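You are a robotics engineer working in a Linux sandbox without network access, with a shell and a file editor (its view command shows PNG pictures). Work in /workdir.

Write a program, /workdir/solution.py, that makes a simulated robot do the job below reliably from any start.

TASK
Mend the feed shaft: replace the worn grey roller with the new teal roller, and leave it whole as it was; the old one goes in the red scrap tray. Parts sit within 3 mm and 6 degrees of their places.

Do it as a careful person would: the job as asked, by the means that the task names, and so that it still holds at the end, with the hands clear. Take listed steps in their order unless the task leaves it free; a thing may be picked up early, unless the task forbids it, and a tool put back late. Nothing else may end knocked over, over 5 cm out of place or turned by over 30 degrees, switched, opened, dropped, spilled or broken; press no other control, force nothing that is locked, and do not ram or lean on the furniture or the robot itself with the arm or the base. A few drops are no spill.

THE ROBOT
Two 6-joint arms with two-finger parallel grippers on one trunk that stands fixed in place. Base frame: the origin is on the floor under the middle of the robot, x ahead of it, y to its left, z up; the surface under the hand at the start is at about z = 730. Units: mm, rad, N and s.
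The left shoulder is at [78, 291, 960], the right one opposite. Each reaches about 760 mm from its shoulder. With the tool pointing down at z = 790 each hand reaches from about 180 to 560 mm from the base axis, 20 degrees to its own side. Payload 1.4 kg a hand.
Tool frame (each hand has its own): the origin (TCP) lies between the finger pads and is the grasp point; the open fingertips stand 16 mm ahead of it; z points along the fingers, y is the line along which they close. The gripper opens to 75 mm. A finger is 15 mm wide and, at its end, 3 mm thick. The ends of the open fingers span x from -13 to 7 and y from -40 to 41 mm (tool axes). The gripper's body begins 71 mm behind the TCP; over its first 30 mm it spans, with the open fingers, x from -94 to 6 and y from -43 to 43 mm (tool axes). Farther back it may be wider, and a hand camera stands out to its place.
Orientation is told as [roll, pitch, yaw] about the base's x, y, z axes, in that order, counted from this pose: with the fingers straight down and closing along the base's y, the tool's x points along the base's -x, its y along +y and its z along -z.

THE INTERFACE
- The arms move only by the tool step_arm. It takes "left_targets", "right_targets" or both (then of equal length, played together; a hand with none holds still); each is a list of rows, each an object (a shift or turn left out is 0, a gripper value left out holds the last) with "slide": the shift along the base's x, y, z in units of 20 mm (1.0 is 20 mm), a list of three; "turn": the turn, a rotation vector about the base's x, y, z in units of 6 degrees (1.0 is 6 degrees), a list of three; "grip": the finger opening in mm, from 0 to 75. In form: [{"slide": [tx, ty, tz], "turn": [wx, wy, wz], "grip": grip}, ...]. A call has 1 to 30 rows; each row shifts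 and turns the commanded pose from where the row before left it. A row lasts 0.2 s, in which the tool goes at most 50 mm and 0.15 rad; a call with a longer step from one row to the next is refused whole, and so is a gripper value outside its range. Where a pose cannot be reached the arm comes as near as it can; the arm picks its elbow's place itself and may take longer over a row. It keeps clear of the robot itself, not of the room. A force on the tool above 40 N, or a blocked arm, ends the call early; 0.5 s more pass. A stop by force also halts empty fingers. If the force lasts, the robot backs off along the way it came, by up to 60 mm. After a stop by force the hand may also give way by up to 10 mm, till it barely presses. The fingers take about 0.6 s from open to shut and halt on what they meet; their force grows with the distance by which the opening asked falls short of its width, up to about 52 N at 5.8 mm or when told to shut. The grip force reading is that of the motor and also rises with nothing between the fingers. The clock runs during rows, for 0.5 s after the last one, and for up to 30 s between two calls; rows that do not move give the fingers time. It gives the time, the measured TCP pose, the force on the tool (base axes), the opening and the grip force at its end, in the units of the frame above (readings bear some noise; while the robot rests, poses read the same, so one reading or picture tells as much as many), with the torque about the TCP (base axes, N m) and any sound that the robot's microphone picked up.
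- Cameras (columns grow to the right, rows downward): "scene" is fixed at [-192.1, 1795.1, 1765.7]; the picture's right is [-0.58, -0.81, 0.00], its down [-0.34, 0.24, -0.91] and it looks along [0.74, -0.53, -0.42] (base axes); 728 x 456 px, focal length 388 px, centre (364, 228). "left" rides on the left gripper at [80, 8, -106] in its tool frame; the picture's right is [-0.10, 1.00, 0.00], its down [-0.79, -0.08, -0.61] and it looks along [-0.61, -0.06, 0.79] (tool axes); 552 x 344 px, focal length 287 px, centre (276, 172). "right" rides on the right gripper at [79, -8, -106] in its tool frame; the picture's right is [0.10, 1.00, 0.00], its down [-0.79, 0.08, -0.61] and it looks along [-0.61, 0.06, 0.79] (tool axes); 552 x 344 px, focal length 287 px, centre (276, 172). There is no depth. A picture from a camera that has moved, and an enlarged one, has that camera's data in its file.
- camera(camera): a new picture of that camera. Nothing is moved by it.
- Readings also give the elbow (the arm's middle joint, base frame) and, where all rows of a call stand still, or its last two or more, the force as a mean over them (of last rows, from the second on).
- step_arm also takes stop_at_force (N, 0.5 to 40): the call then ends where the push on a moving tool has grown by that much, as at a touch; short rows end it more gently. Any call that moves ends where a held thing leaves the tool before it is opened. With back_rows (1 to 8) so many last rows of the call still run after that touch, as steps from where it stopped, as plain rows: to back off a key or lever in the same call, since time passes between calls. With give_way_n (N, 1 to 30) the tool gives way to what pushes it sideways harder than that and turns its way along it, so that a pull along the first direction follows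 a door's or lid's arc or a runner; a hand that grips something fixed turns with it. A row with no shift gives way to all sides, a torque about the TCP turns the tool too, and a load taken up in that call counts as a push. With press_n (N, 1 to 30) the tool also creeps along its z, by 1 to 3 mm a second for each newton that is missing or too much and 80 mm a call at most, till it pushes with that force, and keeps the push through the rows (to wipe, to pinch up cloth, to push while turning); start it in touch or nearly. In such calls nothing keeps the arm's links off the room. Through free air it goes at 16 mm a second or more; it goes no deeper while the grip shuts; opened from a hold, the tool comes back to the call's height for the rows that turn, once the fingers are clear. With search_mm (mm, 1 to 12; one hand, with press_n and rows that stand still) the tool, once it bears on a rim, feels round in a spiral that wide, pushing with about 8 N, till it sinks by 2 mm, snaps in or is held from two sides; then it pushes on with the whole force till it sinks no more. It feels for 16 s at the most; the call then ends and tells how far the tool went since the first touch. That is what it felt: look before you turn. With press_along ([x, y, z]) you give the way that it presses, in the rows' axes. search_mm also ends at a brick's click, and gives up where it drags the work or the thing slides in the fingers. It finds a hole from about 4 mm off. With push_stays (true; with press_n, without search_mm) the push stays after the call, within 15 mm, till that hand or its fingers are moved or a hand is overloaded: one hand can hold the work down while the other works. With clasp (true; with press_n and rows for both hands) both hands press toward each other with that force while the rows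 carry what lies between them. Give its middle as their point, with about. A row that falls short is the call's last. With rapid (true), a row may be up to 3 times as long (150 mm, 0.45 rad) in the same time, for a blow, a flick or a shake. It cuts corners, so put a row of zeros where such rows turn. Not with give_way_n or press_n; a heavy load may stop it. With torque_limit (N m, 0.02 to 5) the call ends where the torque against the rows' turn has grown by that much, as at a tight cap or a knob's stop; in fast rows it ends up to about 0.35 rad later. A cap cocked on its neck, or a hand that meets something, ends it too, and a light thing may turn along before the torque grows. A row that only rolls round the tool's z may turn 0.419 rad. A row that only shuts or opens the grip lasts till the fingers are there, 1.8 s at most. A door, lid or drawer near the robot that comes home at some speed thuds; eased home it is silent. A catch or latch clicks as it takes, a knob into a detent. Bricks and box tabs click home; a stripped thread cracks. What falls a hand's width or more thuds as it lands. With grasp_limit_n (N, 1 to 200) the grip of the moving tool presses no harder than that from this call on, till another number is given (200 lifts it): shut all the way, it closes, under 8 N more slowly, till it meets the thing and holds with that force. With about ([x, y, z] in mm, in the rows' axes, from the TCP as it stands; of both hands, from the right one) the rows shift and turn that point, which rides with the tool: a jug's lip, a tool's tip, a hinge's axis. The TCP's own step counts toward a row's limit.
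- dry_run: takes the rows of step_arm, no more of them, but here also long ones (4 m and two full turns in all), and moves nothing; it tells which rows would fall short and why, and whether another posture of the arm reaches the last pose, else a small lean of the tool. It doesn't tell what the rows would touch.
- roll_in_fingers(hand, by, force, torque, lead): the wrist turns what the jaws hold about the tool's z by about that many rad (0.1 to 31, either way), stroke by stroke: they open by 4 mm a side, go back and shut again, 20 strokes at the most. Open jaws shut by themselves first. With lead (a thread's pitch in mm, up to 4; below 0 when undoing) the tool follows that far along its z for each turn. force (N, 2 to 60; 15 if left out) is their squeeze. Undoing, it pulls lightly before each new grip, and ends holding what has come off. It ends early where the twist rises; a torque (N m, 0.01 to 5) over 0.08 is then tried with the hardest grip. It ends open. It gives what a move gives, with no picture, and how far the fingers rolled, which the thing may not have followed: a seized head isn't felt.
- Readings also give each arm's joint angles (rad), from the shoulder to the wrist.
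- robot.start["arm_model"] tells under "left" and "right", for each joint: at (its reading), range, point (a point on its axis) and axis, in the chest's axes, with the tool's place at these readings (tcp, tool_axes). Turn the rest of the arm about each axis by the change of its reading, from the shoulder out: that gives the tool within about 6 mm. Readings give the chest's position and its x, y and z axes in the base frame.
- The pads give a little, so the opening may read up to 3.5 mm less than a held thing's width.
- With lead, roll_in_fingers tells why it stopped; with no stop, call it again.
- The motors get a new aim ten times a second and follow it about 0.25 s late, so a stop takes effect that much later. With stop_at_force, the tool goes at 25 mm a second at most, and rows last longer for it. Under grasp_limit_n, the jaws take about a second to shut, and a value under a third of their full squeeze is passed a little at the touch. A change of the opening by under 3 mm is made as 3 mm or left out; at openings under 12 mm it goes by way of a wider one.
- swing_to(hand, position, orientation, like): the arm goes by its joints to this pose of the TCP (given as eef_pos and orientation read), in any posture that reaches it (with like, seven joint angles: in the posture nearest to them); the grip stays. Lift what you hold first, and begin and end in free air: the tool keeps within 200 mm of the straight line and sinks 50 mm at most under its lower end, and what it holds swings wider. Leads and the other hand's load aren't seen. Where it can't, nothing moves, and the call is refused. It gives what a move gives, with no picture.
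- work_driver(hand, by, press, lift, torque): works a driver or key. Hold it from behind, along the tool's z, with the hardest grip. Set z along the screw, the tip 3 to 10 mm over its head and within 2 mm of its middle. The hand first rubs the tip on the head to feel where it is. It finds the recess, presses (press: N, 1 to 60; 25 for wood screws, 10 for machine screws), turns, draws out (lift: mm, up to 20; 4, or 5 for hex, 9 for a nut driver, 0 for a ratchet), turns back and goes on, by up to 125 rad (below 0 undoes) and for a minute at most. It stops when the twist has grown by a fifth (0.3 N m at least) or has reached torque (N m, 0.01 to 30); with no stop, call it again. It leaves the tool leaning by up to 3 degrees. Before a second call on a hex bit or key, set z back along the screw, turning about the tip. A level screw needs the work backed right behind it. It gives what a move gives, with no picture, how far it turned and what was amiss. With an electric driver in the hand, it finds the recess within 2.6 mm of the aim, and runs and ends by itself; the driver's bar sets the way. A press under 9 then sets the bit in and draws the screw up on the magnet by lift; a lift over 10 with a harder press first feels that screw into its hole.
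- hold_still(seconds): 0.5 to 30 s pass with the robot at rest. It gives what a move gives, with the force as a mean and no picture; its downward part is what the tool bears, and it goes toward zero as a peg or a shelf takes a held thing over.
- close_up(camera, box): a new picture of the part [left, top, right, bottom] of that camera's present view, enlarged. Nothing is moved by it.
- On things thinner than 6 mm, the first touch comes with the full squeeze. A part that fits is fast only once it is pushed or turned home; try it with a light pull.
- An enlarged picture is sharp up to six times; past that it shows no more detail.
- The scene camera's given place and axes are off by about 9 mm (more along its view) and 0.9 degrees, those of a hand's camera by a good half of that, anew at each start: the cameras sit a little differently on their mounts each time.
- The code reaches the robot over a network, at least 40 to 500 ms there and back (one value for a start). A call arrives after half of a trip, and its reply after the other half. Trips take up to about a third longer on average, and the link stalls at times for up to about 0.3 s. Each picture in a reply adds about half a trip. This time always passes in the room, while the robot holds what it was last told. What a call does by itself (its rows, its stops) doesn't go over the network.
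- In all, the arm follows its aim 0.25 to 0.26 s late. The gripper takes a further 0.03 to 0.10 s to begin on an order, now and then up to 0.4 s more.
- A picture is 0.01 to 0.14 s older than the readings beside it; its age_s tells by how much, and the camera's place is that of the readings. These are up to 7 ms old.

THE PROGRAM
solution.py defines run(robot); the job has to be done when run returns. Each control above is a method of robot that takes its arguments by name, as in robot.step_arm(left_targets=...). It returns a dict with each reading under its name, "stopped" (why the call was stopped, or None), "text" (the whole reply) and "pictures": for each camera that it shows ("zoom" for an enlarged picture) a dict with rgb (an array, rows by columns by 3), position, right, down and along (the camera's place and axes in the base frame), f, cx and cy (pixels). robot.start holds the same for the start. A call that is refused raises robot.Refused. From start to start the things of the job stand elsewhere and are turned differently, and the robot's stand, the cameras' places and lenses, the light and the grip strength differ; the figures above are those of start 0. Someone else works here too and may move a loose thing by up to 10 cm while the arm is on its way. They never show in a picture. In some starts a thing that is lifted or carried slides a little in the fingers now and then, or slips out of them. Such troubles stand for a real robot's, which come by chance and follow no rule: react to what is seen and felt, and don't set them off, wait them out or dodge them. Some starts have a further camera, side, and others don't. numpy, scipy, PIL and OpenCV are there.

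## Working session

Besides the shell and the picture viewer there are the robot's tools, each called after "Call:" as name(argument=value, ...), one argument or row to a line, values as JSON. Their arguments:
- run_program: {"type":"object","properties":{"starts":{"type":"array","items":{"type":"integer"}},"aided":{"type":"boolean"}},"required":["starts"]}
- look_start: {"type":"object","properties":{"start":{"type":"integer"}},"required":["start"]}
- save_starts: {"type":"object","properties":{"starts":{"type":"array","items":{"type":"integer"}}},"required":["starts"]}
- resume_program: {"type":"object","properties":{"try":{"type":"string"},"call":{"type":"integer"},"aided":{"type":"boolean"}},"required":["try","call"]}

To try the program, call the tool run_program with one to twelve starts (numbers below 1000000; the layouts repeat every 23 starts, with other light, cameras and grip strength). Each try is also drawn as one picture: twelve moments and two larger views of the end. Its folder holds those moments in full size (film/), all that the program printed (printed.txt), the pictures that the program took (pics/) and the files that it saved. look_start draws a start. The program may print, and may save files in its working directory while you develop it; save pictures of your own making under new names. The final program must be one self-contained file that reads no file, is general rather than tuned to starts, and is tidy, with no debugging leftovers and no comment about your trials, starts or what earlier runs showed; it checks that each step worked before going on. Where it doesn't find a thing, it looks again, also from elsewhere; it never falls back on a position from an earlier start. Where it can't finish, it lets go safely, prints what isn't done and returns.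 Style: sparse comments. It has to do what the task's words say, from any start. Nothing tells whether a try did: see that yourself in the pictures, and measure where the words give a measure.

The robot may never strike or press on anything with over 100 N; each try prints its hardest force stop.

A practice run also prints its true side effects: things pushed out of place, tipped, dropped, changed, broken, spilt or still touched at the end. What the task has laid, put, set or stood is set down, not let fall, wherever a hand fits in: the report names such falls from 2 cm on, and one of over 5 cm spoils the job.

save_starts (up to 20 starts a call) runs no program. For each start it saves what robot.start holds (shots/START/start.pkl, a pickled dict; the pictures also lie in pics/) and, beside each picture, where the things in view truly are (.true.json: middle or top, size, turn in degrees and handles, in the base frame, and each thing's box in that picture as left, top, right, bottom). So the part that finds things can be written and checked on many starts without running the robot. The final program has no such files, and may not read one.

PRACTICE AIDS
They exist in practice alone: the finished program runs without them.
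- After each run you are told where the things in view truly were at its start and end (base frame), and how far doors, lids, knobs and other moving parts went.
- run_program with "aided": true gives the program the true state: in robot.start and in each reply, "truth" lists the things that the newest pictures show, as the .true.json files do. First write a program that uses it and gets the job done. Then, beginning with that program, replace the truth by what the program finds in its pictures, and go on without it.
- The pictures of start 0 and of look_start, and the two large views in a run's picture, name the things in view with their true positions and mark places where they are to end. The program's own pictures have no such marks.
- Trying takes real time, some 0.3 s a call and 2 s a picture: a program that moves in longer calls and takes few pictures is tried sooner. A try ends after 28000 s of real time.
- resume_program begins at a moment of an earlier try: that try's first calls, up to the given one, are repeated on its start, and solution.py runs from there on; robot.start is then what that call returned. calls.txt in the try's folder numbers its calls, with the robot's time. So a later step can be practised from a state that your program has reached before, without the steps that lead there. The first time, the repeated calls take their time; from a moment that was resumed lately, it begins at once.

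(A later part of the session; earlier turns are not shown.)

```bash
cd /workdir && cat src/c_sight.py
```

```text
HUES = {"red": (3, 12, 0.6), "yellow": (39, 14, 0.56), "teal": (168, 25, 0.35), "blue": (225, 18, 0.45)}


class View:
    """A picture with the place of its camera and the grippers that may hide things in it."""

    def __init__(self, picture, camera, blocks=()):
        self.rgb = picture["rgb"].astype(np.float32)
        self.size = np.array(self.rgb.shape[1::-1])
        self.focal = picture["f"]
        self.centre = np.array([picture["cx"], picture["cy"]]) - 0.5
        self.camera, self.blocks = camera, blocks
        self.smooth = cv2.GaussianBlur(self.rgb, (0, 0), 0.8)

    def project(self, points):
        local = (points - self.camera.p) @ self.camera.R
        return self.centre + self.focal * local[..., :2] / np.maximum(local[..., 2:], 1)

    def ray(self, pixels):
        flat = (np.asarray(pixels, float) - self.centre) / self.focal
        return unit(np.concatenate([flat, np.ones_like(flat[..., :1])], -1) @ self.camera.R.T)

    def at_height(self, pixels, height):
        ray = self.ray(pixels)
        return self.camera.p + ray * (height - self.camera.p[2]) / np.minimum(ray[..., 2:], -1e-3)

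    def grain(self, point):
        """Millimetres to a pixel at a point."""
        return (point - self.camera.p) @ self.camera.axis / self.focal

    def shows(self, points, margin=0.4):
        pixels = self.project(points)
        seen = ((pixels > 3) & (pixels < self.size - 4)).all(-1)
        for planes in self.blocks:
            near = planes[:, :3] @ self.camera.p + planes[:, 3] - margin
            far = points @ planes[:, :3].T + planes[:, 3] - margin
            cross = near / (near - far + 1e-9)
            enter, leave = np.where(far < near, cross, 0).max(-1), np.where(far > near, cross, 1).min(-1)
            seen &= np.maximum(enter, 0) >= np.minimum(leave, 1)
        return seen

    def sample(self, image, pixels):
        rows = pixels.reshape(len(pixels), -1, 2).astype(np.float32)
        values = cv2.remap(image, rows, None, cv2.INTER_LINEAR, borderMode=cv2.BORDER_REPLICATE)
        return values.reshape(pixels.shape[:-1] + image.shape[2:])

    @cached_property
    def light(self):
        return 255 * (self.smooth / 255) ** 1.8

    @cached_property
    def slopes(self):
        """Edge strength from 0 to 1 across each of eight directions."""
        image = cv2.GaussianBlur(16 * np.sqrt(self.rgb + 5), (0, 0), 1.5)
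        dx, dy = cv2.Sobel(image, -1, 1, 0) / 8, cv2.Sobel(image, -1, 0, 1) / 8
        across = np.array([norm(dx * np.cos(a) + dy * np.sin(a)) for a in np.arange(8) * np.pi / 8])
        strength = np.maximum(across - np.roll(across, 4, 0), 0)
        return np.pad(strength / (strength + 5), ((0, 0), (1, 1), (1, 1)))

    @cached_property
    def colours(self):
        hue, strength, value = cv2.split(cv2.cvtColor(self.smooth, cv2.COLOR_RGB2HSV))
        masks = {name: (np.abs((hue - middle + 180) % 360 - 180) < width) & (strength > least) & (value > 18)
                 for name, (middle, width, least) in HUES.items()}
        bright = np.percentile(value, 85)
        masks.update(black=value < 12 + 0.2 * bright, grey=strength < 0.4,
                     dark=(value < 25 + 0.5 * bright) & ((strength < 0.3) | (np.abs(hue - 225) < 50)))
        return {name: mask.astype(np.float32) for name, mask in masks.items()}

    @cached_property
    def oddness(self):
        """How much each pixel stands out from the surface round it, from 0 to 1."""
        around = cv2.medianBlur(self.rgb.astype(np.uint8), 71)
        return np.tanh(2 * norm(np.log((self.smooth + 12) / (around + 12.0)))).astype(np.float32)

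    def shifted(self, shift):
        view = copy(self)
        view.camera = self.camera + shift
        view.blocks = [np.c_[planes[:, :3], planes[:, 3] - planes[:, :3] @ shift] for planes in self.blocks]
        return view

    def normals(self, points, tangents):
        return unit(self.project(points + 0.1 * tangents) - self.project(points))[:, ::-1] * [-1, 1]

    def edges(self, points, tangents, reach):
        """Where the picture's edges lie next to predicted ones: pixels, normals and how clear they are."""
        pixels, normals = self.project(points), self.normals(points, tangents)
        steps = np.arange(-reach - 1, reach + 1.01, 0.5)
        line = pixels[:, None] + steps[:, None] * normals[:, None]
        beside = 2 * normals[:, None, ::-1] * [-1, 1]
        light = sum(self.sample(self.light, line + k * beside) for k in (-1, 0, 1)) / 3
        slope, steps = norm(light[:, 2:] - light[:, :-2]), steps[1:-1]
        best = np.argmax(slope * np.exp(-0.8 * (steps / reach) ** 2), 1).clip(1, len(steps) - 2)
        before, peak, after = (slope[np.arange(len(best)), best + k] for k in (-1, 0, 1))
        offset = steps[best] + 0.5 * np.clip((before - after) / np.minimum(before - 2 * peak + after, -1e-6) / 2, -1, 1)
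        level = light[np.arange(len(best)), best + 1].mean(-1)
        return pixels + offset[:, None] * normals, normals, peak ** 2 / (peak ** 2 + 2 + 0.5 * level)


def seen_edges(view, shape, pose, step):
    eye = pose.inv(view.camera.p)
    points, tangents = shape(eye, step) if callable(shape) else outline(shape, eye, step)
    seen = view.shows(pose(points))
    return points[seen], tangents[seen], seen.sum() / max(len(seen), 1)


def match(view, shape, pose, shifts=np.zeros((1, 3))):
    """How well the outline lies on the picture's edges for each shift of the pose."""
    points, tangents, _ = seen_edges(view, shape, pose, 5 * view.grain(pose.p))
    if len(points) < 6:
        return np.zeros(len(shifts))
    points = pose(points)
    normals = view.normals(points, tangents @ pose.R.T)
    way = np.round(np.arctan2(normals[:, 1], normals[:, 0]) * 8 / np.pi).astype(int) % 8
    pixels = np.clip(view.project(points + shifts[:, None]) + 1.5, 0, view.size + 1).astype(int)
    return view.slopes[way, pixels[..., 1], pixels[..., 0]].mean(1)


def grid(*spans):
    """All combinations of values from -reach to reach, for each (reach, step)."""
    axes = [np.arange(-int(reach / step), int(reach / step) + 1) * step for reach, step in spans]
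    return np.stack(np.meshgrid(*axes, indexing="ij"), -1).reshape(-1, len(axes))


def hunt(view, shape, pose, reach, lean=0.0, middle=0.0):
    """The best match within reach of the pose, leaning by up to lean about a point at height middle."""
    pivot = pose(UP * middle)
    sight = swing(view.camera.axis, unit(pivot - view.camera.p)) @ view.camera.R
    step = 2 * view.grain(pivot)
    shifts = grid((reach, step), (reach, step), (min(reach, 14), 0.035 * norm(pivot - view.camera.p))) @ sight.T
    best = (-1, pose)
    for turn in grid((lean, 0.06), (0, 1), (lean, 0.03)) @ sight.T:
        leaning = Pose(pivot, spin(turn) @ pose.R) * Pose(-UP * middle)
        scores = match(view, shape, leaning, shifts)
        if scores.max() > best[0]:
            best = scores.max(), leaning + shifts[scores.argmax()]
    return best[1]


Fit = namedtuple("Fit", "pose quality share count")


def fit(views, shape, pose, spread, reaches=(6, 4, 3, 2.5), prior=None, hinge=np.zeros(3)):
    """Refines a pose on the edges.

    spread is its doubt about the prior as (level, height, lean, turn); about the hinge it may swing freely.
    """
    prior = pose if prior is None else prior
    doubts = np.vstack([np.diag(np.array(spread, float)[[0, 0, 1, 2, 2, 3]]), np.r_[0, 0, 0, 0.15 * hinge]])
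    doubts = doubts @ np.kron(np.eye(2), prior.R)
    stiffness = np.linalg.inv(doubts.T @ doubts)
    for reach in reaches:
        marks, shares = [], []
        for view in views:
            points, tangents, share = seen_edges(view, shape, pose, 3 * view.grain(pose.p))
            shares.append(share)
            if len(points):
                marks.append((view, points, *view.edges(pose(points), tangents @ pose.R.T, reach)))
        if not marks:
            return Fit(pose, 0.0, 0.0, 0)
        clear = np.concatenate([mark[4] for mark in marks])
        for _ in range(3):
            misses, slopes = [], []
            for view, points, pixels, normals, _ in marks:
                local = (view.camera.inv * pose)(points)
                pull = np.c_[normals, -(normals * local[:, :2]).sum(1) / local[:, 2]] * view.focal / local[:, 2:]
                pull = pull @ view.camera.R.T @ pose.R
                misses.append(((view.project(pose(points)) - pixels) * normals).sum(1))
                slopes.append(np.c_[pull, np.cross(points, pull)])
            miss, slope = np.concatenate(misses), np.vstack(slopes)
            weighted = slope.T * clear / (1 + (3.5 * miss / reach) ** 2) ** 2
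            away = prior.inv * pose
            pose = pose.nudged(-np.linalg.solve(weighted @ slope + stiffness,
                                                weighted @ miss + stiffness @ np.r_[away.p, spin_of(away.R)]))
    return Fit(pose, np.mean((np.abs(miss) < 1) & (clear > 0.3)), max(shares), len(miss))


def colour_share(view, solids, pose, shifts=np.zeros((1, 3))):
    """How much of the solids shows their colours, for each shift of the pose."""
    shares = []
    for colour, points in patches(solids, pose.inv(view.camera.p)):
        points = pose(points)
        points = points[view.shows(points)] if len(shifts) == 1 else points
        if len(points):
            shares.append(view.sample(view.colours[colour], view.project(points + shifts[:, None])).mean(1))
    return np.mean(shares, 0) if shares else np.zeros(len(shifts))


def track(view, solids, pose, reach, spread, lean=0.0):
    """The pose of a thing that is expected within reach of a pose, or None if it isn't there."""
    middle = max(solid.high for solid in solids) / 2
    found = fit([view], solids, hunt(view, solids, pose, reach, lean, middle), spread, prior=pose)
    there = found.quality > 0.4 and found.share > 0.3 and colour_share(view, solids, found.pose)[0] > 0.55
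    return found.pose if there else None


def search(views, solids, centre, reach, count=4):
    """The likeliest places within reach (x, y) of centre for a thing that stands at centre's height."""
    found = []
    for view, offset in product(views, grid((reach[0] + 30, 60), (reach[1] + 30, 60), (0, 1))):
        pose = Pose(centre + offset)
        if view.grain(pose.p) < 0.1:
            continue
        step = max(1.5, 1.3 * view.grain(pose.p))
        shifts = grid((31, step), (31, step), (0, 1))
        shifts = shifts[view.shows(pose.p + shifts + UP * solids[0].high / 2)]
        shares = colour_share(view, solids, pose, shifts) if len(shifts) > 1 else np.zeros(1)
        if shares.max() > 0.4:
            scores = shares * (0.15 + match(view, solids, pose, shifts))
            found.append((scores.max(), pose.p + shifts[scores.argmax()]))
    places = []
    for _, place in sorted(found, key=lambda item: -item[0]):
        if all(norm(place - other) > 30 for other in places):
            places.append(place)
    return places[:count]


def likely_places(views, part, cells, weights, count=5):
    """The cells of a level grid, 3 mm apart, where the views agree that something like the part lies."""
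    maps = []
    for view in views:
        signs = view.sample(view.oddness * view.colours[part.colour], view.project(cells))
        signs = cv2.GaussianBlur(signs, (0, 0), part.body.radius / 6)
        maps.append(np.ma.array(signs, mask=~view.shows(cells, margin=3)))
    maps = np.ma.array(maps)
    scores = (np.ma.median(maps, 0) * np.where(maps.count(0) > 1, 1, 0.4)).filled(0) * weights
    places = []
    while len(places) < count and scores.max() > 0.02:
        places.append(cells.reshape(-1, 3)[scores.argmax()])
        scores[norm(cells - places[-1]) < 32] = 0
    return places


def blob(view, colour, point):
    """The pixels of the patch of a colour that best combines size and nearness to a point."""
    mask = cv2.morphologyEx(view.colours[colour].astype(np.uint8), cv2.MORPH_OPEN, np.ones((3, 3), np.uint8))
    count, labels, stats, centres = cv2.connectedComponentsWithStats(mask)
    if count < 2:
        return None
    away = norm(centres[1:] - view.project(point)) * view.grain(point)
    return np.argwhere(labels == 1 + np.argmax(stats[1:, cv2.CC_STAT_AREA] / (1 + (away / 30) ** 2)))[:, ::-1]


def poses_by_silhouette(views, part, centre, count=8):
    """Poses, upright or not, whose silhouettes agree best with the part's coloured patches."""
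    rim = section(part.body)[0][::5]
    corners = np.vstack([rim + UP * (z - part.length / 2) for z in (part.body.low, part.body.high)])
    leans = [spin(UP * 0)] + [spin(heading(way) * lean) for lean in rad(np.arange(10, 91, 10))
                              for way in rad(np.arange(0, 360, 15))]
    turns = [spin(UP * yaw) for yaw in rad(np.arange(0, 360, 15 if part.flatted else 360))]
    axes = np.array([lean @ turn for lean in leans for turn in turns])
    ways = np.array([heading(angle)[:2] for angle in rad(np.arange(0, 360, 15))])
    for _ in range(2):
        misses, slopes = [], []
        for view in views:
            pixels = blob(view, part.colour, centre)
            if pixels is None:
                return []
            drawn = view.project(corners @ axes.transpose(0, 2, 1) + centre)
            misses.append(((pixels @ ways.T).max(0) - (drawn @ ways.T).max(1)) * view.grain(centre))
            slopes.append(ways @ (view.project(centre + np.eye(3)) - view.project(centre)).T * view.grain(centre))
        miss, slope = np.hstack(misses), np.vstack(slopes)
        centres = centre + miss @ np.linalg.pinv(slope).T
        order = np.argsort(np.abs(miss - (centres - centre) @ slope.T).mean(1))
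        centre = centres[order[0]]
    chosen = []
    for index in order[:400]:
        if all(np.trace(axes[index].T @ axes[other]) < 2.85 for other in chosen):
            chosen.append(index)
    return [Pose(centres[index], axes[index]) * Pose(-part.middle) for index in chosen[:count]]


def agree(views, part, poses, lean):
    """Fits one pose to several views, each of which has placed the part a little differently."""
    middles = np.array([fit([view], part.solids, pose, (6, 3, 0.02, 0.1)).pose(part.middle)
                        for view, pose in zip(views, poses)])
    rays = unit(middles - [view.camera.p for view in views])
    across = np.eye(3) - rays[:, :, None] * rays[:, None]
    middle = np.linalg.solve(across.sum(0) + 0.01 * np.eye(3),
                             np.einsum("nij,nj->i", across, middles) + 0.01 * middles.mean(0))
    misses = np.einsum("nij,nj->ni", across, middle - middles)
    views = [view.shifted(miss) for view, miss in zip(views, misses)]
    found = fit(views, part.solids, Pose(middle, poses[0].R) * Pose(-part.middle), (3, 3, lean, 0.15))
    shares = [colour_share(view, part.solids, found.pose)[0] for view in views]
    return found if norm(misses).max() < 5 and np.mean(shares) > 0.45 else None


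def recognise(views, part, point):
    """The pose of a part that lies near a point in any way, or None."""
    guesses = []
    for axes in part.rests():
        poses = [hunt(view, part.solids, Pose(point, axes) * Pose(-part.middle), 20) for view in views]
        guesses.append((sum(match(view, part.solids, pose)[0] for view, pose in zip(views, poses)), poses))
    fits = [(agree(views, part, poses, 0.003), 0.25) for _, poses in sorted(guesses, key=lambda g: -g[0])[:8]]
    if part.colour != "grey":
        for pose in poses_by_silhouette(views, part, point):
            fits.append((agree(views, part, [hunt(view, part.solids, pose, 3) for view in views], 0.15), 0.33))
    fits = [(found.count * (found.quality - doubt), found.pose) for found, doubt in fits if found and found.quality > 0.42]
    return max(fits, key=lambda item: item[0])[1] if fits else None


def best_turn(views, solids, poses):
    """The turn about its axis that best fits a keyed thing, given its pose in each view."""
    turns = rad(np.arange(0, 360, 5))
    scores = [sum(match(view, solids, pose * upright(UP * 0, turn))[0] for view, pose in zip(views, poses)) for turn in turns]
    return turns[np.argmax(scores)]


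class TableMap:
    """How far each place on the table is from anything that isn't bare table."""
    REACH, STEP = (360, 480), 4

    def __init__(self, views, stand):
        self.centre = stand.p
        shape = [2 * reach // self.STEP + 1 for reach in self.REACH]
        cells = (grid(*[(reach, self.STEP) for reach in self.REACH], (0, 1)) + stand.p).reshape(*shape, 3)
        apart = norm(cells - stand.p)
        bare, taken = np.zeros(shape), np.zeros(shape)
        for view in views:
            seen = view.shows(cells, margin=4) & (apart > 62) & (cells[..., 2] - view.camera.p[2]
                                                                < -0.3 * norm(cells - view.camera.p))
            pixels = view.project(cells)
            logs = np.log(view.sample(view.smooth, pixels) + 12)
            tint = logs[..., ::2] - logs[..., 1:2]
            near = seen & (apart < 220) & (norm(tint) < 0.2)
            if near.sum() > 200:
                edge = view.sample(view.slopes.max(0)[1:-1, 1:-1], pixels)
                plain = (norm(tint - np.median(tint[near], 0)) < 0.15) & (edge < 0.55)
                bare, taken = bare + (seen & plain), taken + (seen & ~plain)
        free = ((bare > 1.5 * taken) | (apart <= 70)).astype(np.uint8)
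        labels = cv2.connectedComponents(free, connectivity=4)[1]
        free = labels == labels[shape[0] // 2, shape[1] // 2]
        self.room = self.STEP * cv2.distanceTransform(np.pad(free, 1).astype(np.uint8), cv2.DIST_L2, 5)[1:-1, 1:-1]

    def room_at(self, points):
        index = np.round(((points - self.centre)[..., :2] + self.REACH) / self.STEP).astype(int)
        index = np.clip(index, 0, np.array(self.room.shape) - 1)
        return self.room[index[..., 0], index[..., 1]]
```

```bash
cd /workdir && cat src/d_hand.py src/e_cell.py
```

```text
Shot = namedtuple("Shot", "picture camera read q gap beside")


class Hand:
    def __init__(self, robot, side):
        start = robot.start
        self.robot, self.side, self.other = robot, side, None
        self.arm = Arm(start["arm_model"][side], Pose(start["chest position"], np.array(start["chest axes"]).T))
        self.shoulder = self.arm.points[0]
        self.offsets, self.lag, self.mount = np.zeros(6), np.zeros(6), Pose()
        self.note(start)
        self.command = self.read
        self.whole = self.load = self.held = None
        self.heard, self.blocked = "", False
        self.home = Pose([260, np.sign(self.shoulder[1]) * 340, TABLE + 230], attitude(0, rad(10)))

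    def note(self, reply):
        side = self.side
        turn = Rotation.from_euler("xyz", reply[side + "_orientation"]).as_matrix()
        self.read = Pose(reply[side + "_eef_pos"], turn @ attitude(0, 0))
        self.q = np.array(reply[side + "_joint angles"])[JOINTS]
        self.gap, self.squeeze = reply[side + "_finger_gap"], reply[side + "_finger_force"]
        self.force = np.array(reply[side + "_ft_force"])

    def drift(self, q):
        """What takes the tool's pose as read to its pose in the world."""
        return self.arm.forward(q + self.offsets)[0] * self.arm.forward(q)[0].inv

    @property
    def pose(self):
        return self.drift(self.q) * self.read

    @property
    def lost_load(self):
        return self.load and self.gap < 6

    def yaw_to(self, point):
        return bearing(point - self.shoulder)

    def aim(self, goal, push=(0, 0, 0)):
        """The command that holds the tool at goal while it pushes with that force."""
        q = self.q + self.arm.inverse(goal)[0] - self.arm.inverse(self.pose)[0]
        tool, jacobian = self.arm.forward(q)
        bent = self.arm.forward(q + jacobian[:3].T @ push / 1000 / JOINT_STIFFNESS)[0]
        wanted = bent * tool.inv * self.drift(q).inv * goal
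        return Pose(wanted.p + self.lag[:3], spin(self.lag[3:]) @ wanted.R)

    def play(self, rows, **options):
        """Runs the rows and tells whether all of them were carried out."""
        for first in range(0, len(rows), 30):
            try:
                reply = self.robot.step_arm(**{self.side + "_targets": rows[first:first + 30]}, **options)
            except self.robot.Refused as refusal:
                self.rebase()
                raise Trouble(f"a move was refused: {refusal}") from None
            self.note(reply)
            self.other.note(reply)
            self.heard = reply["text"].partition("heard:")[2].partition("\n")[0]
            self.blocked = bool(reply["stopped"])
            done = not self.blocked and "out of reach" not in reply["text"]
            if not done:
                self.rebase()
            if self.lost_load:
                raise Trouble(f"the {self.load.name} slipped out of the {self.side} hand")
            if not done:
                return False
        return True

    def rebase(self):
        self.command = Pose(self.read.p + self.lag[:3], spin(self.lag[3:]) @ self.read.R)

    def move(self, *goals, step=40, push=(0, 0, 0), learn=0.4, rest=1, **options):
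        """Goes through the goals by at most step a row; learn is the share of the final miss to allow for later."""
        rows = []
        for goal in goals:
            command = self.aim(goal, push)
            shift, turn = command.p - self.command.p, spin_of(command.R @ self.command.R.T)
            count = int(max(norm(shift) / step, norm(turn) / 0.12)) + 1
            rows += [{"slide": (shift / count / 20).tolist(), "turn": (turn / count / rad(6)).tolist()}] * count
            self.command = command
        done = self.play(rows + [{}] * rest, **options)
        if done:
            lag = np.r_[self.command.p - self.read.p, spin_of(self.command.R @ self.read.R.T)]
            self.lag += learn * (lag - self.lag)
        return done

    def raised(self, pose, height):
        """The pose lifted to a height, with the fingers leaning outward as far as the reach demands."""
        hinge = heading(self.yaw_to(pose.p) - np.pi / 2)
        poses = [Pose(pose.p + UP * max(height - pose.p[2], 0), spin(hinge * lean) @ pose.R) for lean in rad([0, 12, 24, 40])]
        return next((pose for pose in poses if self.arm.reaches(pose, 0.06)), poses[0])

    def travel(self, goal):
        """Goes up, across above everything on the table, and down to the goal."""
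        for _ in range(2):
            here = self.pose
            height = max(TABLE + 185, min(here.p[2], goal.p[2]))
            first, last = self.raised(here, height), self.raised(goal, height)
            near = norm(here.p - goal.p) < 60 and norm(spin_of(here.R.T @ goal.R)) < 0.3
            route = [goal] if near else [first, self.raised(first.toward(last, 0.5), height), last, goal]
            if self.move(*route) or norm(self.pose.p - goal.p) < 15:
                return
            if self.blocked:
                break
        raise Trouble(f"the {self.side} hand didn't get where it should")

    def withdraw(self):
        if norm(self.pose.p - self.home.p) > 30:
            self.travel(self.home)

    def viewpoints(self, point, distance, turn):
        """Poses from which the camera sees a point clear of the fingers."""
        for share, pitch in product((1, 0.5, 0), rad([15, 25, 5, -5, 35, -15])):
            yaw = self.yaw_to(point) + share * turn
            axes = attitude(yaw, pitch)
            pose = Pose(point - distance * attitude(yaw, pitch + rad(22))[:, 2] - axes @ CAMERA, axes)
            if self.arm.reaches(pose):
                yield pose

    def approach(self, goal, back, within=1.4, tries=3):
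        """Comes to the goal the same way at each try, so that the joints' friction can be allowed for."""
        for _ in range(tries):
            self.move(goal + back, step=15, learn=0, rest=0)
            self.move(goal, step=4, learn=0.7)
            if norm(self.pose.p - goal.p) < within:
                return

    def feel_down(self, force, depth=0, **options):
        """Lets the load sink as far as it goes under a light push."""
        self.play([{}] * min(3 + int(depth / 2.5), 30), press_n=force, press_along=[0, 0, -1], **options)
        self.rebase()

    def grip(self, opening, force=200):
        self.load = None
        self.play([{"grip": float(opening)}, {}, {}], grasp_limit_n=force)

    def close_on(self, part, place, width):
        self.grip(0)
        if not min(width, part.body.radius + part.body.flat) - 4.5 < self.gap < 2 * part.body.radius + 2:
            self.grip(min(width + 20, 75))
            raise Trouble(f"the fingers missed the {part.name}")
        self.load, self.held = part, self.pose.inv * place

    def carrying(self, place):
        """The tool pose that brings the load to a place."""
        return place * self.held.inv

    def touch_down(self, goal):
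        """Lowers the load till it bears on something, and tells how far above the goal that was."""
        for force in (4, 6, 9):
            self.move(goal - 8 * UP, step=2, learn=0, rest=0, stop_at_force=force)
            if self.pose.p[2] - goal.p[2] < 3:
                break
        return self.pose.p[2] - goal.p[2]

    def slide(self, goal):
        """Moves the load along the shaft, easing it free where it binds."""
        way = unit(goal.p - self.pose.p)
        self.move(goal + way * min(5 - norm(goal.p - self.pose.p), 0), step=3, learn=0, rest=0)
        for attempt in range(6):
            if self.move(goal, step=5, learn=0, stop_at_force=6 + attempt):
                return
            here = goal - way * (norm(goal.p - self.pose.p) + 2)
            self.rock(here, way, rad(3))
        raise Trouble(f"the {self.load.name} sticks on the shaft")

    def rock(self, tool, axis, angle, **options):
        """Turns the load to and fro about its middle."""
        middle = (tool * self.held).p
        turns = [Pose(middle, spin(axis * angle * k)) * Pose(-middle) for k in (0, 1, -1, 0)]
        self.move(*[turn * tool for turn in turns], step=2, learn=0, **options)

    def shoot(self, point=None, span=None):
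        """A picture, enlarged to span millimetres from top to bottom round the point if one is given."""
        if point is None:
            self.whole = self.framed(self.robot.camera(camera=self.side)["pictures"][self.side])
            return self.whole
        whole = self.view(self.whole._replace(read=self.read, q=self.q), bare=True)
        half = whole.size / 2 * np.clip(span / whole.grain(point) / whole.size[1], 1 / 6, 1)
        middle = np.clip(whole.project(point), half, whole.size - half)
        box = np.round(np.r_[middle - half, middle + half]).astype(int).tolist()
        return self.framed(self.robot.close_up(camera=self.side, box=box)["pictures"]["zoom"])

    def framed(self, picture):
        axes = Rotation.from_matrix(np.array([picture[k] for k in ("right", "down", "along")]).T).as_matrix()
        return Shot(picture, self.read.inv * Pose(picture["position"], axes), self.read, self.q, self.gap,
                    (self.other.read, self.other.q, self.other.gap))

    def view(self, shot, bare=False):
        tool = self.drift(shot.q) * shot.read
        read, q, gap = shot.beside
        blocks = [] if bare else gripper_blocks(tool, shot.gap)[1:] + gripper_blocks(self.other.drift(q) * read, gap)
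        return View(shot.picture, tool * self.mount * shot.camera, blocks)

    def look(self, point=None, span=None):
        return self.view(self.shoot(point, span))

    def calibrate_mount(self, shots):
        """Finds where the camera truly sits from the outline of the fingers."""
        views = [View(shot.picture, shot.camera) for shot in shots]
        shape = partial(finger_outline, shots[0].gap)
        shifts = grid((14, 0.7), (14, 0.7), (18, 2)) @ views[0].camera.R.T
        widest = sorted(views, key=lambda view: view.focal)[:3]
        start = Pose(shifts[sum(match(view, shape, Pose(), shifts) for view in widest).argmax()])
        found = fit(views, shape, start, (5, 5, 0.006, 0.006), (4, 3, 2, 2))
        self.mount = found.pose.inv
        return found.quality


def calibrate_joints(hands, sightings, guess):
    """Finds the joint offsets that make all sightings (hand, shot, stand in tool axes) agree on one upright stand."""
    def misses(x):
        for hand, offsets in zip(hands, x[2:].reshape(-1, 6)):
            hand.offsets = offsets.copy()
        middle = np.r_[x[:2], TABLE + 60]
        seen = [hand.drift(shot.q) * shot.read * stand for hand, shot, stand in sightings]
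        return np.concatenate([np.r_[pose(60 * UP) - middle, 150 * pose.axis[:2]] for pose in seen] + [x[2:] / 0.05])

    start = np.r_[guess[:2], np.zeros(6 * len(hands))]
    best = least_squares(misses, start, loss="soft_l1", f_scale=1.5, x_scale=np.r_[1, 1, [0.003] * 6 * len(hands)]).x
    return np.r_[best[:2], TABLE], np.median(np.abs(misses(best)))
class Cell:
    """What is known of the table, and the ways to find it out."""

    def __init__(self, robot):
        self.hands = self.left, self.right = Hand(robot, "left"), Hand(robot, "right")
        self.left.other, self.right.other = self.right, self.left
        self.stand = self.tray = self.table = None
        self.stack = [WORN] + MENDED[1:]
        self.places, self.last_seen = {}, {}
        self.setbacks = 0

    @property
    def variation(self):
        """From -1 to 1, another after each setback, so that a second look is from elsewhere."""
        return np.sin(2.4 * self.setbacks)

    def seat(self, part, height=None):
        return self.stand * Pose(UP * (part.seat if height is None else height))

    def scan(self):
        """Pictures of the whole table, as (hand, shot)."""
        scans = []
        for hand in self.hands:
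            hand.other.withdraw()
            side = np.sign(hand.shoulder[1])
            for yaw, pitch in ((15, 3), (25, 28), (-15, 20)):
                place = [290, side * (190 + 50 * self.variation), TABLE + 260]
                hand.travel(Pose(place, attitude(rad(-side * yaw), rad(pitch))))
                scans.append((hand, hand.shoot()))
        return scans

    def past_stand(self, view):
        """The view, told that the stand hides what lies behind it."""
        view.blocks.append(ConvexHull(grid((22, 22), (22, 22), (68, 68)) + self.stand.p + 68 * UP).equations)
        return view

    def survey(self):
        scans = self.scan()
        middle, reach = np.array([500, 0, TABLE]), (210, 360)
        for place in search([hand.view(shot) for hand, shot in scans], unkeyed(assembly(self.stack)), middle, reach):
            sightings = self.calibrate(place)
            if sightings:
                break
        else:
            raise Trouble("the feed shaft wasn't found")
        close = [hand.view(shot) for hand, shot, _ in sightings]
        self.turn_stand(close, [hand.drift(shot.q) * shot.read * stand for hand, shot, stand in sightings])
        views = [self.past_stand(hand.view(shot)) for hand, shot in scans]
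        self.table = TableMap(views + [self.past_stand(view) for view in close], self.stand)
        self.tray = self.tray_in(views, middle)
        for point in self.candidates(views, NEW)[:1]:
            self.last_seen[NEW] = point

    def calibrate(self, place):
        """Looks at the stand from several sides and calibrates both arms on it."""
        shape, sightings = unkeyed(assembly(self.stack)), []
        for hand in self.hands:
            hand.other.withdraw()
            shots, stand = [], Pose(place)
            for pitch, turn, back, height in ((8, 0, 130, 170), (29, 29, 110, 120), (46, 0, 130, 90),
                                              (29, -29, 110, 120), (29, 0, 90, 130)):
                yaw = hand.yaw_to(stand.p) + rad(turn + 10 * self.variation)
                goal = Pose(stand.p + height * UP - back * heading(yaw), attitude(yaw, rad(pitch)))
                if not hand.arm.reaches(goal, 0.05):
                    continue
                hand.move(goal) if shots else hand.travel(goal)
                shot = hand.shoot(stand(60 * UP), 210)
                found = track(hand.view(shot), shape, stand, 25 if shots else 55, (30, 30, 0.1, 0.01), 0.06)
                if found:
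                    shots.append(shot)
                    stand = found
                elif not shots:
                    break
            if len(shots) < 3:
                return None
            hand.calibrate_mount(shots)
            for shot in shots:
                found = track(hand.view(shot), shape, stand, 25, (30, 30, 0.1, 0.01), 0.06)
                sightings += [(hand, shot, shot.read.inv * found)] if found else []
        place, error = calibrate_joints(self.hands, sightings, place)
        if error > 1.5:
            raise Trouble("the views of the shaft don't agree")
        self.stand = Pose(place)
        return sightings

    def turn_stand(self, views, poses):
        """Finds which way the shaft's flat faces from the flat of the roller on it."""
        shape = assembly(self.stack)
        poses = [Pose(pose.p, swing(UP, pose.axis)) for pose in poses]
        turn = best_turn(views, [s if s.radius > s.flat > 5 else s._replace(edges="") for s in shape], poses)
        fits = [fit([view], shape, pose * upright(UP * 0, turn), (3, 3, 0.02, 0.2)) for view, pose in zip(views, poses)]
        self.stand = upright(self.stand.p, turn + np.median([wrap(found.pose.yaw - turn) for found in fits]))

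    def unknown_ground(self, points):
        """Which points are over something other than table or tray that may be tall, being as far off as the stand."""
        far = norm(points[:, :2]) > norm(self.stand.p[:2]) - 20
        tray = norm((points - self.tray)[:, :2]) < 100 if self.tray is not None else np.zeros_like(far)
        return far & ~tray & (self.table.room_at(points) < 4)

    def face(self, hand, point, turn=0.0, distance=330):
        """Brings the hand's camera to bear on a point from above, if it can."""
        for away in (distance, 410, 490):
            for pose in hand.viewpoints(point, away, rad(turn + 12 * self.variation)):
                points = pose(gripper_points(75))
                if not (self.unknown_ground(points) & (points[:, 2] < TABLE + 285)).any():
                    hand.other.withdraw()
                    hand.travel(pose)
                    return True
        return False

    def sight_stand(self, hand):
        """Updates the stand's pose from a new picture, which it returns."""
        view = hand.look(self.stand(62 * UP), 175)
        found = track(view, assembly(self.stack), upright([*self.stand.p[:2], TABLE], self.stand.yaw), 10,
                      (5, 3, 0.01, 0.001))
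        if not found:
            raise Trouble("the shaft isn't where it was")
        self.stand = found
        return view

    def seated(self, view, part):
        solids = [solid for solid in part.solids if solid.edges != "o"]
        found = fit([view], solids, hunt(view, solids, self.seat(part), 2), (0.5, 1.5, 0.001, 0.05))
        near = norm(found.pose.p - self.seat(part).p) < 4
        return near and found.quality > 0.4 and colour_share(view, solids, found.pose)[0] > 0.5

    def find_stand(self):
        """Finds the stand again, and whether a missing part has come down its shaft."""
        hand, shape, old = self.left, unkeyed(assembly(self.stack)), np.r_[self.stand.p[:2], TABLE]
        views, poses = [], []
        for turn in (25, -25):
            self.face(hand, self.stand(70 * UP), turn, 290)
            places = [self.stand.p] if poses else [old] + search([hand.look()], shape, old, (120, 120), 2)
            for place in places:
                view = hand.look(place + 62 * UP, 190)
                found = track(view, shape, upright(place, self.stand.yaw), 12, (10, 2, 0.01, 0.001))
                if found:
                    self.stand, views, poses = found, views + [view], poses + [found]
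                    break
        if not poses:
            raise Trouble("the feed shaft wasn't found again")
        if self.stack and norm(self.stand.p - old) > 8:
            self.turn_stand(views, poses)
        for part in [WORN] + MENDED:
            if self.is_lost(part) and part.seat == MENDED[len(self.stack) % 5].seat and self.seated(views[-1], part):
                self.stack.append(part)

    def is_lost(self, part):
        return part not in [*self.stack, *self.places, self.left.load, self.right.load]

    @staticmethod
    def tray_in(views, near):
        """The middle of the scrap tray, from the view that shows it most completely."""
        best = (0.35, None)
        for view in views:
            pixels = blob(view, "red", near)
            if pixels is not None:
                points = view.at_height(pixels, TABLE + 20)[:, :2].astype(np.float32)
                centre, sides, _ = cv2.minAreaRect(points)
                best = min(best, (np.abs(np.array(sides) / 128 - 1).max(), np.r_[centre, TABLE + 4]), key=lambda b: b[0])
        return best[1]

    def find_tray(self, hand):
        tray = self.tray
        for _ in range(3):
            if tray is None:
                tray = self.tray_in([owner.view(shot) for owner, shot in self.scan()], self.stand.p)
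            if tray is not None and self.face(hand, tray, distance=380):
                expected, tray = tray, self.tray_in([hand.look()], tray)
                if tray is not None and norm(tray - expected) < 25:
                    self.tray = tray
                    return
        raise Trouble("the scrap tray wasn't found")

    def candidates(self, views, part):
        """Where the part may lie, the likeliest first."""
        cells = (grid((270, 3), (570, 3), (0, 1)) + [470, 0, TABLE]).reshape(181, -1, 3)
        weights = 1.0 * (norm(cells - self.stand.p) > (30 if part.colour in HUES else 50))
        weights *= np.min([norm((cells - hand.shoulder)[..., :2]) for hand in self.hands], 0) < 690
        for other, place in self.places.items():
            weights *= norm((cells - place(other.middle))[..., :2]) > other.body.radius + 8
        if part in self.last_seen:
            weights /= 1 + (norm((cells - self.last_seen[part])[..., :2]) / 130) ** 2
        return likely_places(views, part, cells + (part.middle + 2 * UP), weights)

    def inspect(self, part, point):
        """Notes the part's pose if two views show it near the point."""
        views = []
        for hand in sorted(self.hands, key=lambda hand: norm(hand.shoulder - point)):
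            for turn in (-30, 30):
                if len(views) < 2 and self.face(hand, point, turn):
                    view = self.past_stand(hand.look(point, 110))
                    views += [view] if view.shows(point[None])[0] else []
        found = recognise(views, part, point) if len(views) == 2 else None
        if found is None or not -12 < (found(part.corners)[:, 2] - TABLE).min() < 26:
            return False
        if part.keyed and not part.flatted and found.axis[2] > 0.9:
            view = hand.look(found(part.middle), 50)
            found = track(view, unkeyed(part.solids), found, 5, (3, 1, 0.001, 0.001)) or found
            found = found * upright(0 * UP, best_turn([view], part.solids, [found]))
        self.places[part] = found
        return True

    def find(self, part):
        """Looks for a part where it was last seen, then all over the table."""
        if part in self.last_seen and self.inspect(part, self.last_seen[part]):
            return
        views = [self.past_stand(hand.view(shot)) for hand, shot in self.scan()]
        if not any(self.inspect(part, point) for point in self.candidates(views, part)):
            raise Trouble(f"the {part.name} wasn't found")

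    def lose(self, part, point):
        self.places.pop(part, None)
        self.last_seen[part] = np.r_[point[:2], TABLE + 4] + part.middle
```

```bash
cd /workdir && cat src/f_plan.py
```

```text
OPENING = 20  # how much wider than a part the fingers open

# the tool's pose in the part's frame, the part's width there, and a penalty for being off square
Grasp = namedtuple("Grasp", "tool width skew")


def grasps(part):
    """The ways of holding an upright part by its sides."""
    radius, flat = part.body.radius, part.body.flat

    def grasp(yaw, width, centre=0.0, skew=0.0):
        return Grasp(tip_at([centre, 0, part.hold] - 3 * heading(yaw), yaw, part.pitch), width, skew)

    if not part.flatted:
        return [grasp(yaw, 2 * radius) for yaw in rad(np.arange(0, 360, 10))]
    return ([grasp(rad(end + skew), 2 * radius, skew=rad(abs(skew)) / 4)
             for end in (0, 180) for skew in (-22, -11, 0, 11, 22)]
            + [grasp(rad(yaw), radius + flat, (flat - radius) / 2) for yaw in (-90, 90)])


def loose_grasps(part, place):
    """The ways of taking a part by its sides however it lies, with the fingertips just clear of the surface."""
    floor = place(part.corners)[:, 2].min()
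    lean = bearing(place.axis if abs(place.axis[2]) < 0.99 else place.R[:, 0])
    for yaw, pitch in product(lean + rad(np.arange(0, 360, 10)), rad([52, 45, 36, 25, 10, -10, -25])):
        axes = attitude(yaw, pitch)
        across = axes[:, 1] @ place.R
        if abs(across[2]) < 0.1:
            extent = section(part.body)[0] @ across
            middle = place(across * (extent.max() + extent.min()) / 2 + UP * (part.body.low + part.body.high) / 2)
            tool = Pose(middle - 9 * axes[:, 2], axes)
            tool += UP * max(floor + 2.5 - tool([TIP, TIP * [-1, 1, 1]])[:, 2].min(), 0)
            on_corner = part.flatted and 0.38 < abs(across[0]) < 0.99
            yield Grasp(place.inv * tool, np.ptp(extent), 3 * abs(across[2]) + 0.6 * on_corner)


def release_pitches(part, held):
    """Tool pitches at which to let go of a part, as (cost, pitch): where it ends upright, or else on its side."""
    level = np.arctan2(-held.axis[0], -held.axis[2])
    ends = [(0, level, 25)] + [(0, level + np.pi, 25)] * part.reversible
    options = set()
    for cost, best, leeway in ends + [(2, level + k * np.pi / 2, 7 if part is GEAR else 18) for k in (-1, 1)]:
        for low, high in ((-38, 56), (-32, 50), (-26, 44), (-20, 38)):
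            pitch = np.clip(wrap(best), rad(low), rad(high))
            if abs(wrap(best) - pitch) < rad(leeway):
                options.add((cost + 2 * abs(wrap(best) - pitch), pitch))
    return sorted(options)


def facing(tool):
    """The yaw of a tool pose."""
    return bearing(tool.R[:, 1]) - np.pi / 2


def strain(hand, tool, lean=0.0):
    """How far a tool pose is turned from the arm's easiest yaw."""
    return abs(wrap(facing(tool) - hand.yaw_to(tool.p) - lean))


def stands(place):
    return place.axis[2] > np.cos(rad(8))


class Planner(Cell):
    def fits(self, hand, tool, gap, part, mapped=True):
        """Whether the hand can come down to a pose without touching anything but the part."""
        points = tool(gripper_points(round(gap)))
        height = points[:, 2] - TABLE
        apart = norm((points - self.stand.p)[:, :2])
        hit = (height < -4) | (apart < 36) & (height < 150) | (apart < 55) & (height < 28)
        for other, place in self.places.items():
            if other is not part:
                near = norm((points - place(other.middle))[:, :2]) < other.body.radius + 8
                hit |= near & (points[:, 2] < place(other.corners)[:, 2].max() + 12)
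        if mapped:
            hit |= (self.table.room_at(points) < 4) & (height < 38) | self.unknown_ground(points)
        if self.tray is not None and part is not WORN:
            hit |= (norm((points - self.tray)[:, :2]) < 66) & (height < 38) & (norm(tool.p - self.tray) > 60)
        return (not hit.any() and strain(hand, tool) < rad(80) and hand.arm.reaches(tool)
                and hand.arm.reaches(tool + 60 * UP, 0.05))

    def spots(self, part):
        """Free places on the table beside and before the stand, the handiest first."""
        spots = self.stand.p + grid((260, 14), (380, 14), (0, 1))
        spots[:, 2] = TABLE
        room, apart = self.table.room_at(spots), norm(spots - self.stand.p)
        good = (room > part.body.radius + 16) & (apart > 88) & (norm(spots[:, :2]) < norm(self.stand.p[:2]) + 40)
        for other, place in self.places.items():
            if other is not part:
                good &= norm((spots - place(other.middle))[:, :2]) > 56
        if self.tray is not None:
            good &= norm((spots - self.tray)[:, :2]) > 95
        cost = apart - 3 * np.minimum(room, 55) + 0.3 * np.abs(norm((spots - self.left.shoulder)[:, :2]) - 450)
        return spots[good][np.argsort(cost[good])]

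    def landings(self, hand, part, held, gap, pitch, spots, mapped=True):
        """Poses at which the hand, so pitched, can let go of a part that sits thus in its fingers."""
        options = sorted(product(range(len(spots)), range(-75, 76, 15)), key=lambda pair: pair[0] + pair[1] ** 2 / 50)
        for index, turn in options:
            spot = spots[index]
            place = part.resting(spot, attitude(hand.yaw_to(spot) + rad(turn), pitch) @ held.R)
            if self.fits(hand, place * held.inv, gap + OPENING, part, mapped):
                yield place

    def shaft_grasps(self, part, hands):
        """The hands and grasps that suit a part on the shaft, the easiest first."""
        options = []
        for hand, grasp in product(hands, grasps(part)):
            lean = -np.sign(hand.shoulder[1]) * rad(10 + 15 * self.variation)
            options.append((strain(hand, self.seat(part) * grasp.tool, lean) + grasp.skew, hand, grasp))
        for cost, hand, grasp in sorted(options, key=lambda option: option[0]):
            tools = [self.seat(part, height) * grasp.tool for height in (part.seat, SHAFT_TOP + 30)]
            tools.append(tools[0] - 50 * heading(facing(tools[0])))
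            if cost < rad(52) and all(hand.arm.reaches(tool) for tool in tools):
                yield hand, grasp

    def suiting(self, part):
        """The hands and grasps with which a part may go on to where it belongs."""
        if part is WORN:
            return [(self.left, grasp) for grasp in grasps(part)]
        return list(self.shaft_grasps(part, self.hands if part is NEW else [self.left]))

    def taker(self, part, place, suiting, limit=70):
        """The first of these hands and grasps that can take the part where it stands, and the part's pose."""
        options = [(hand, grasp, place) for hand, grasp in suiting if stands(place)]
        if not part.keyed:
            options = [(hand, grasp, upright(place.p, hand.yaw_to(place.p) + rad(turn) - facing(grasp.tool)))
                       for hand, grasp, _ in options[:1] for turn in sorted(range(-60, 61, 15), key=abs)]
        for most, (hand, grasp, place) in product((40, limit), options):
            tool = place * grasp.tool
            if strain(hand, tool) < rad(most) and self.fits(hand, tool, grasp.width + OPENING, part, False):
                return hand, grasp, place
        return None

    def plan_relay(self, part):
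        """A hand, grasp and landing that leave a part readier to be taken where it belongs."""
        source, suiting, spots = self.places[part], self.suiting(part), self.spots(part)
        spots = np.vstack([spots[:40:2], spots[40::7]])
        options = []
        for hand, grasp in product(self.hands, loose_grasps(part, source)):
            tool = source * grasp.tool
            if self.fits(hand, tool, grasp.width + OPENING, part, False):
                effort = 0.4 * strain(hand, tool) + grasp.skew + 0.2 * abs(tool.axis[2] + 0.8)
                options += [(cost + effort, hand, grasp, pitch) for cost, pitch in release_pitches(part, grasp.tool.inv)]
        fallback = None
        for rank, (_, hand, grasp, pitch) in enumerate(sorted(options, key=lambda option: option[0])):
            for place in islice(self.landings(hand, part, grasp.tool.inv, grasp.width, pitch, spots), 60):
                end = place.axis * (np.sign(place.axis[2]) if part.reversible else 1)
                if end[2] > 0.7:
                    axes = swing(end, UP) @ place.R @ np.diag([1, 1, 1] if end @ place.axis > 0 else [1, -1, -1])
                    ready = self.taker(part, part.resting(np.r_[place(part.middle)[:2], TABLE], axes), suiting, 45)
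                else:
                    ready = any(heading(other.yaw_to(place.p)) @ end < -0.8 for other in self.hands)
                if ready:
                    return hand, grasp, place
                fallback = fallback or (rank, hand, grasp, place)
            if fallback and rank > fallback[0] + 5:
                break
        if not fallback:
            raise Trouble(f"the {part.name} is out of reach")
        return fallback[1:]

    def lookout(self, hand, tools, gap):
        """A pose from which the other hand sees the shaft's tip from the side, clear of this one at these poses."""
        taken = KDTree(np.vstack([tool(gripper_points(round(gap))) for tool in tools]))
        for spread, back, pitch in product((75, 65, 85, 55, 45), (170, 200, 140), (28, 40, 15)):
            yaw = facing(tools[0]) + np.sign(hand.shoulder[1]) * rad(spread)
            pose = Pose(self.stand.p + (180 - 2 * pitch) * UP - back * heading(yaw), attitude(yaw, rad(pitch)))
            if taken.query(pose(gripper_points(75)))[0].min() > 25 and hand.other.arm.reaches(pose):
                return pose
        return None
```

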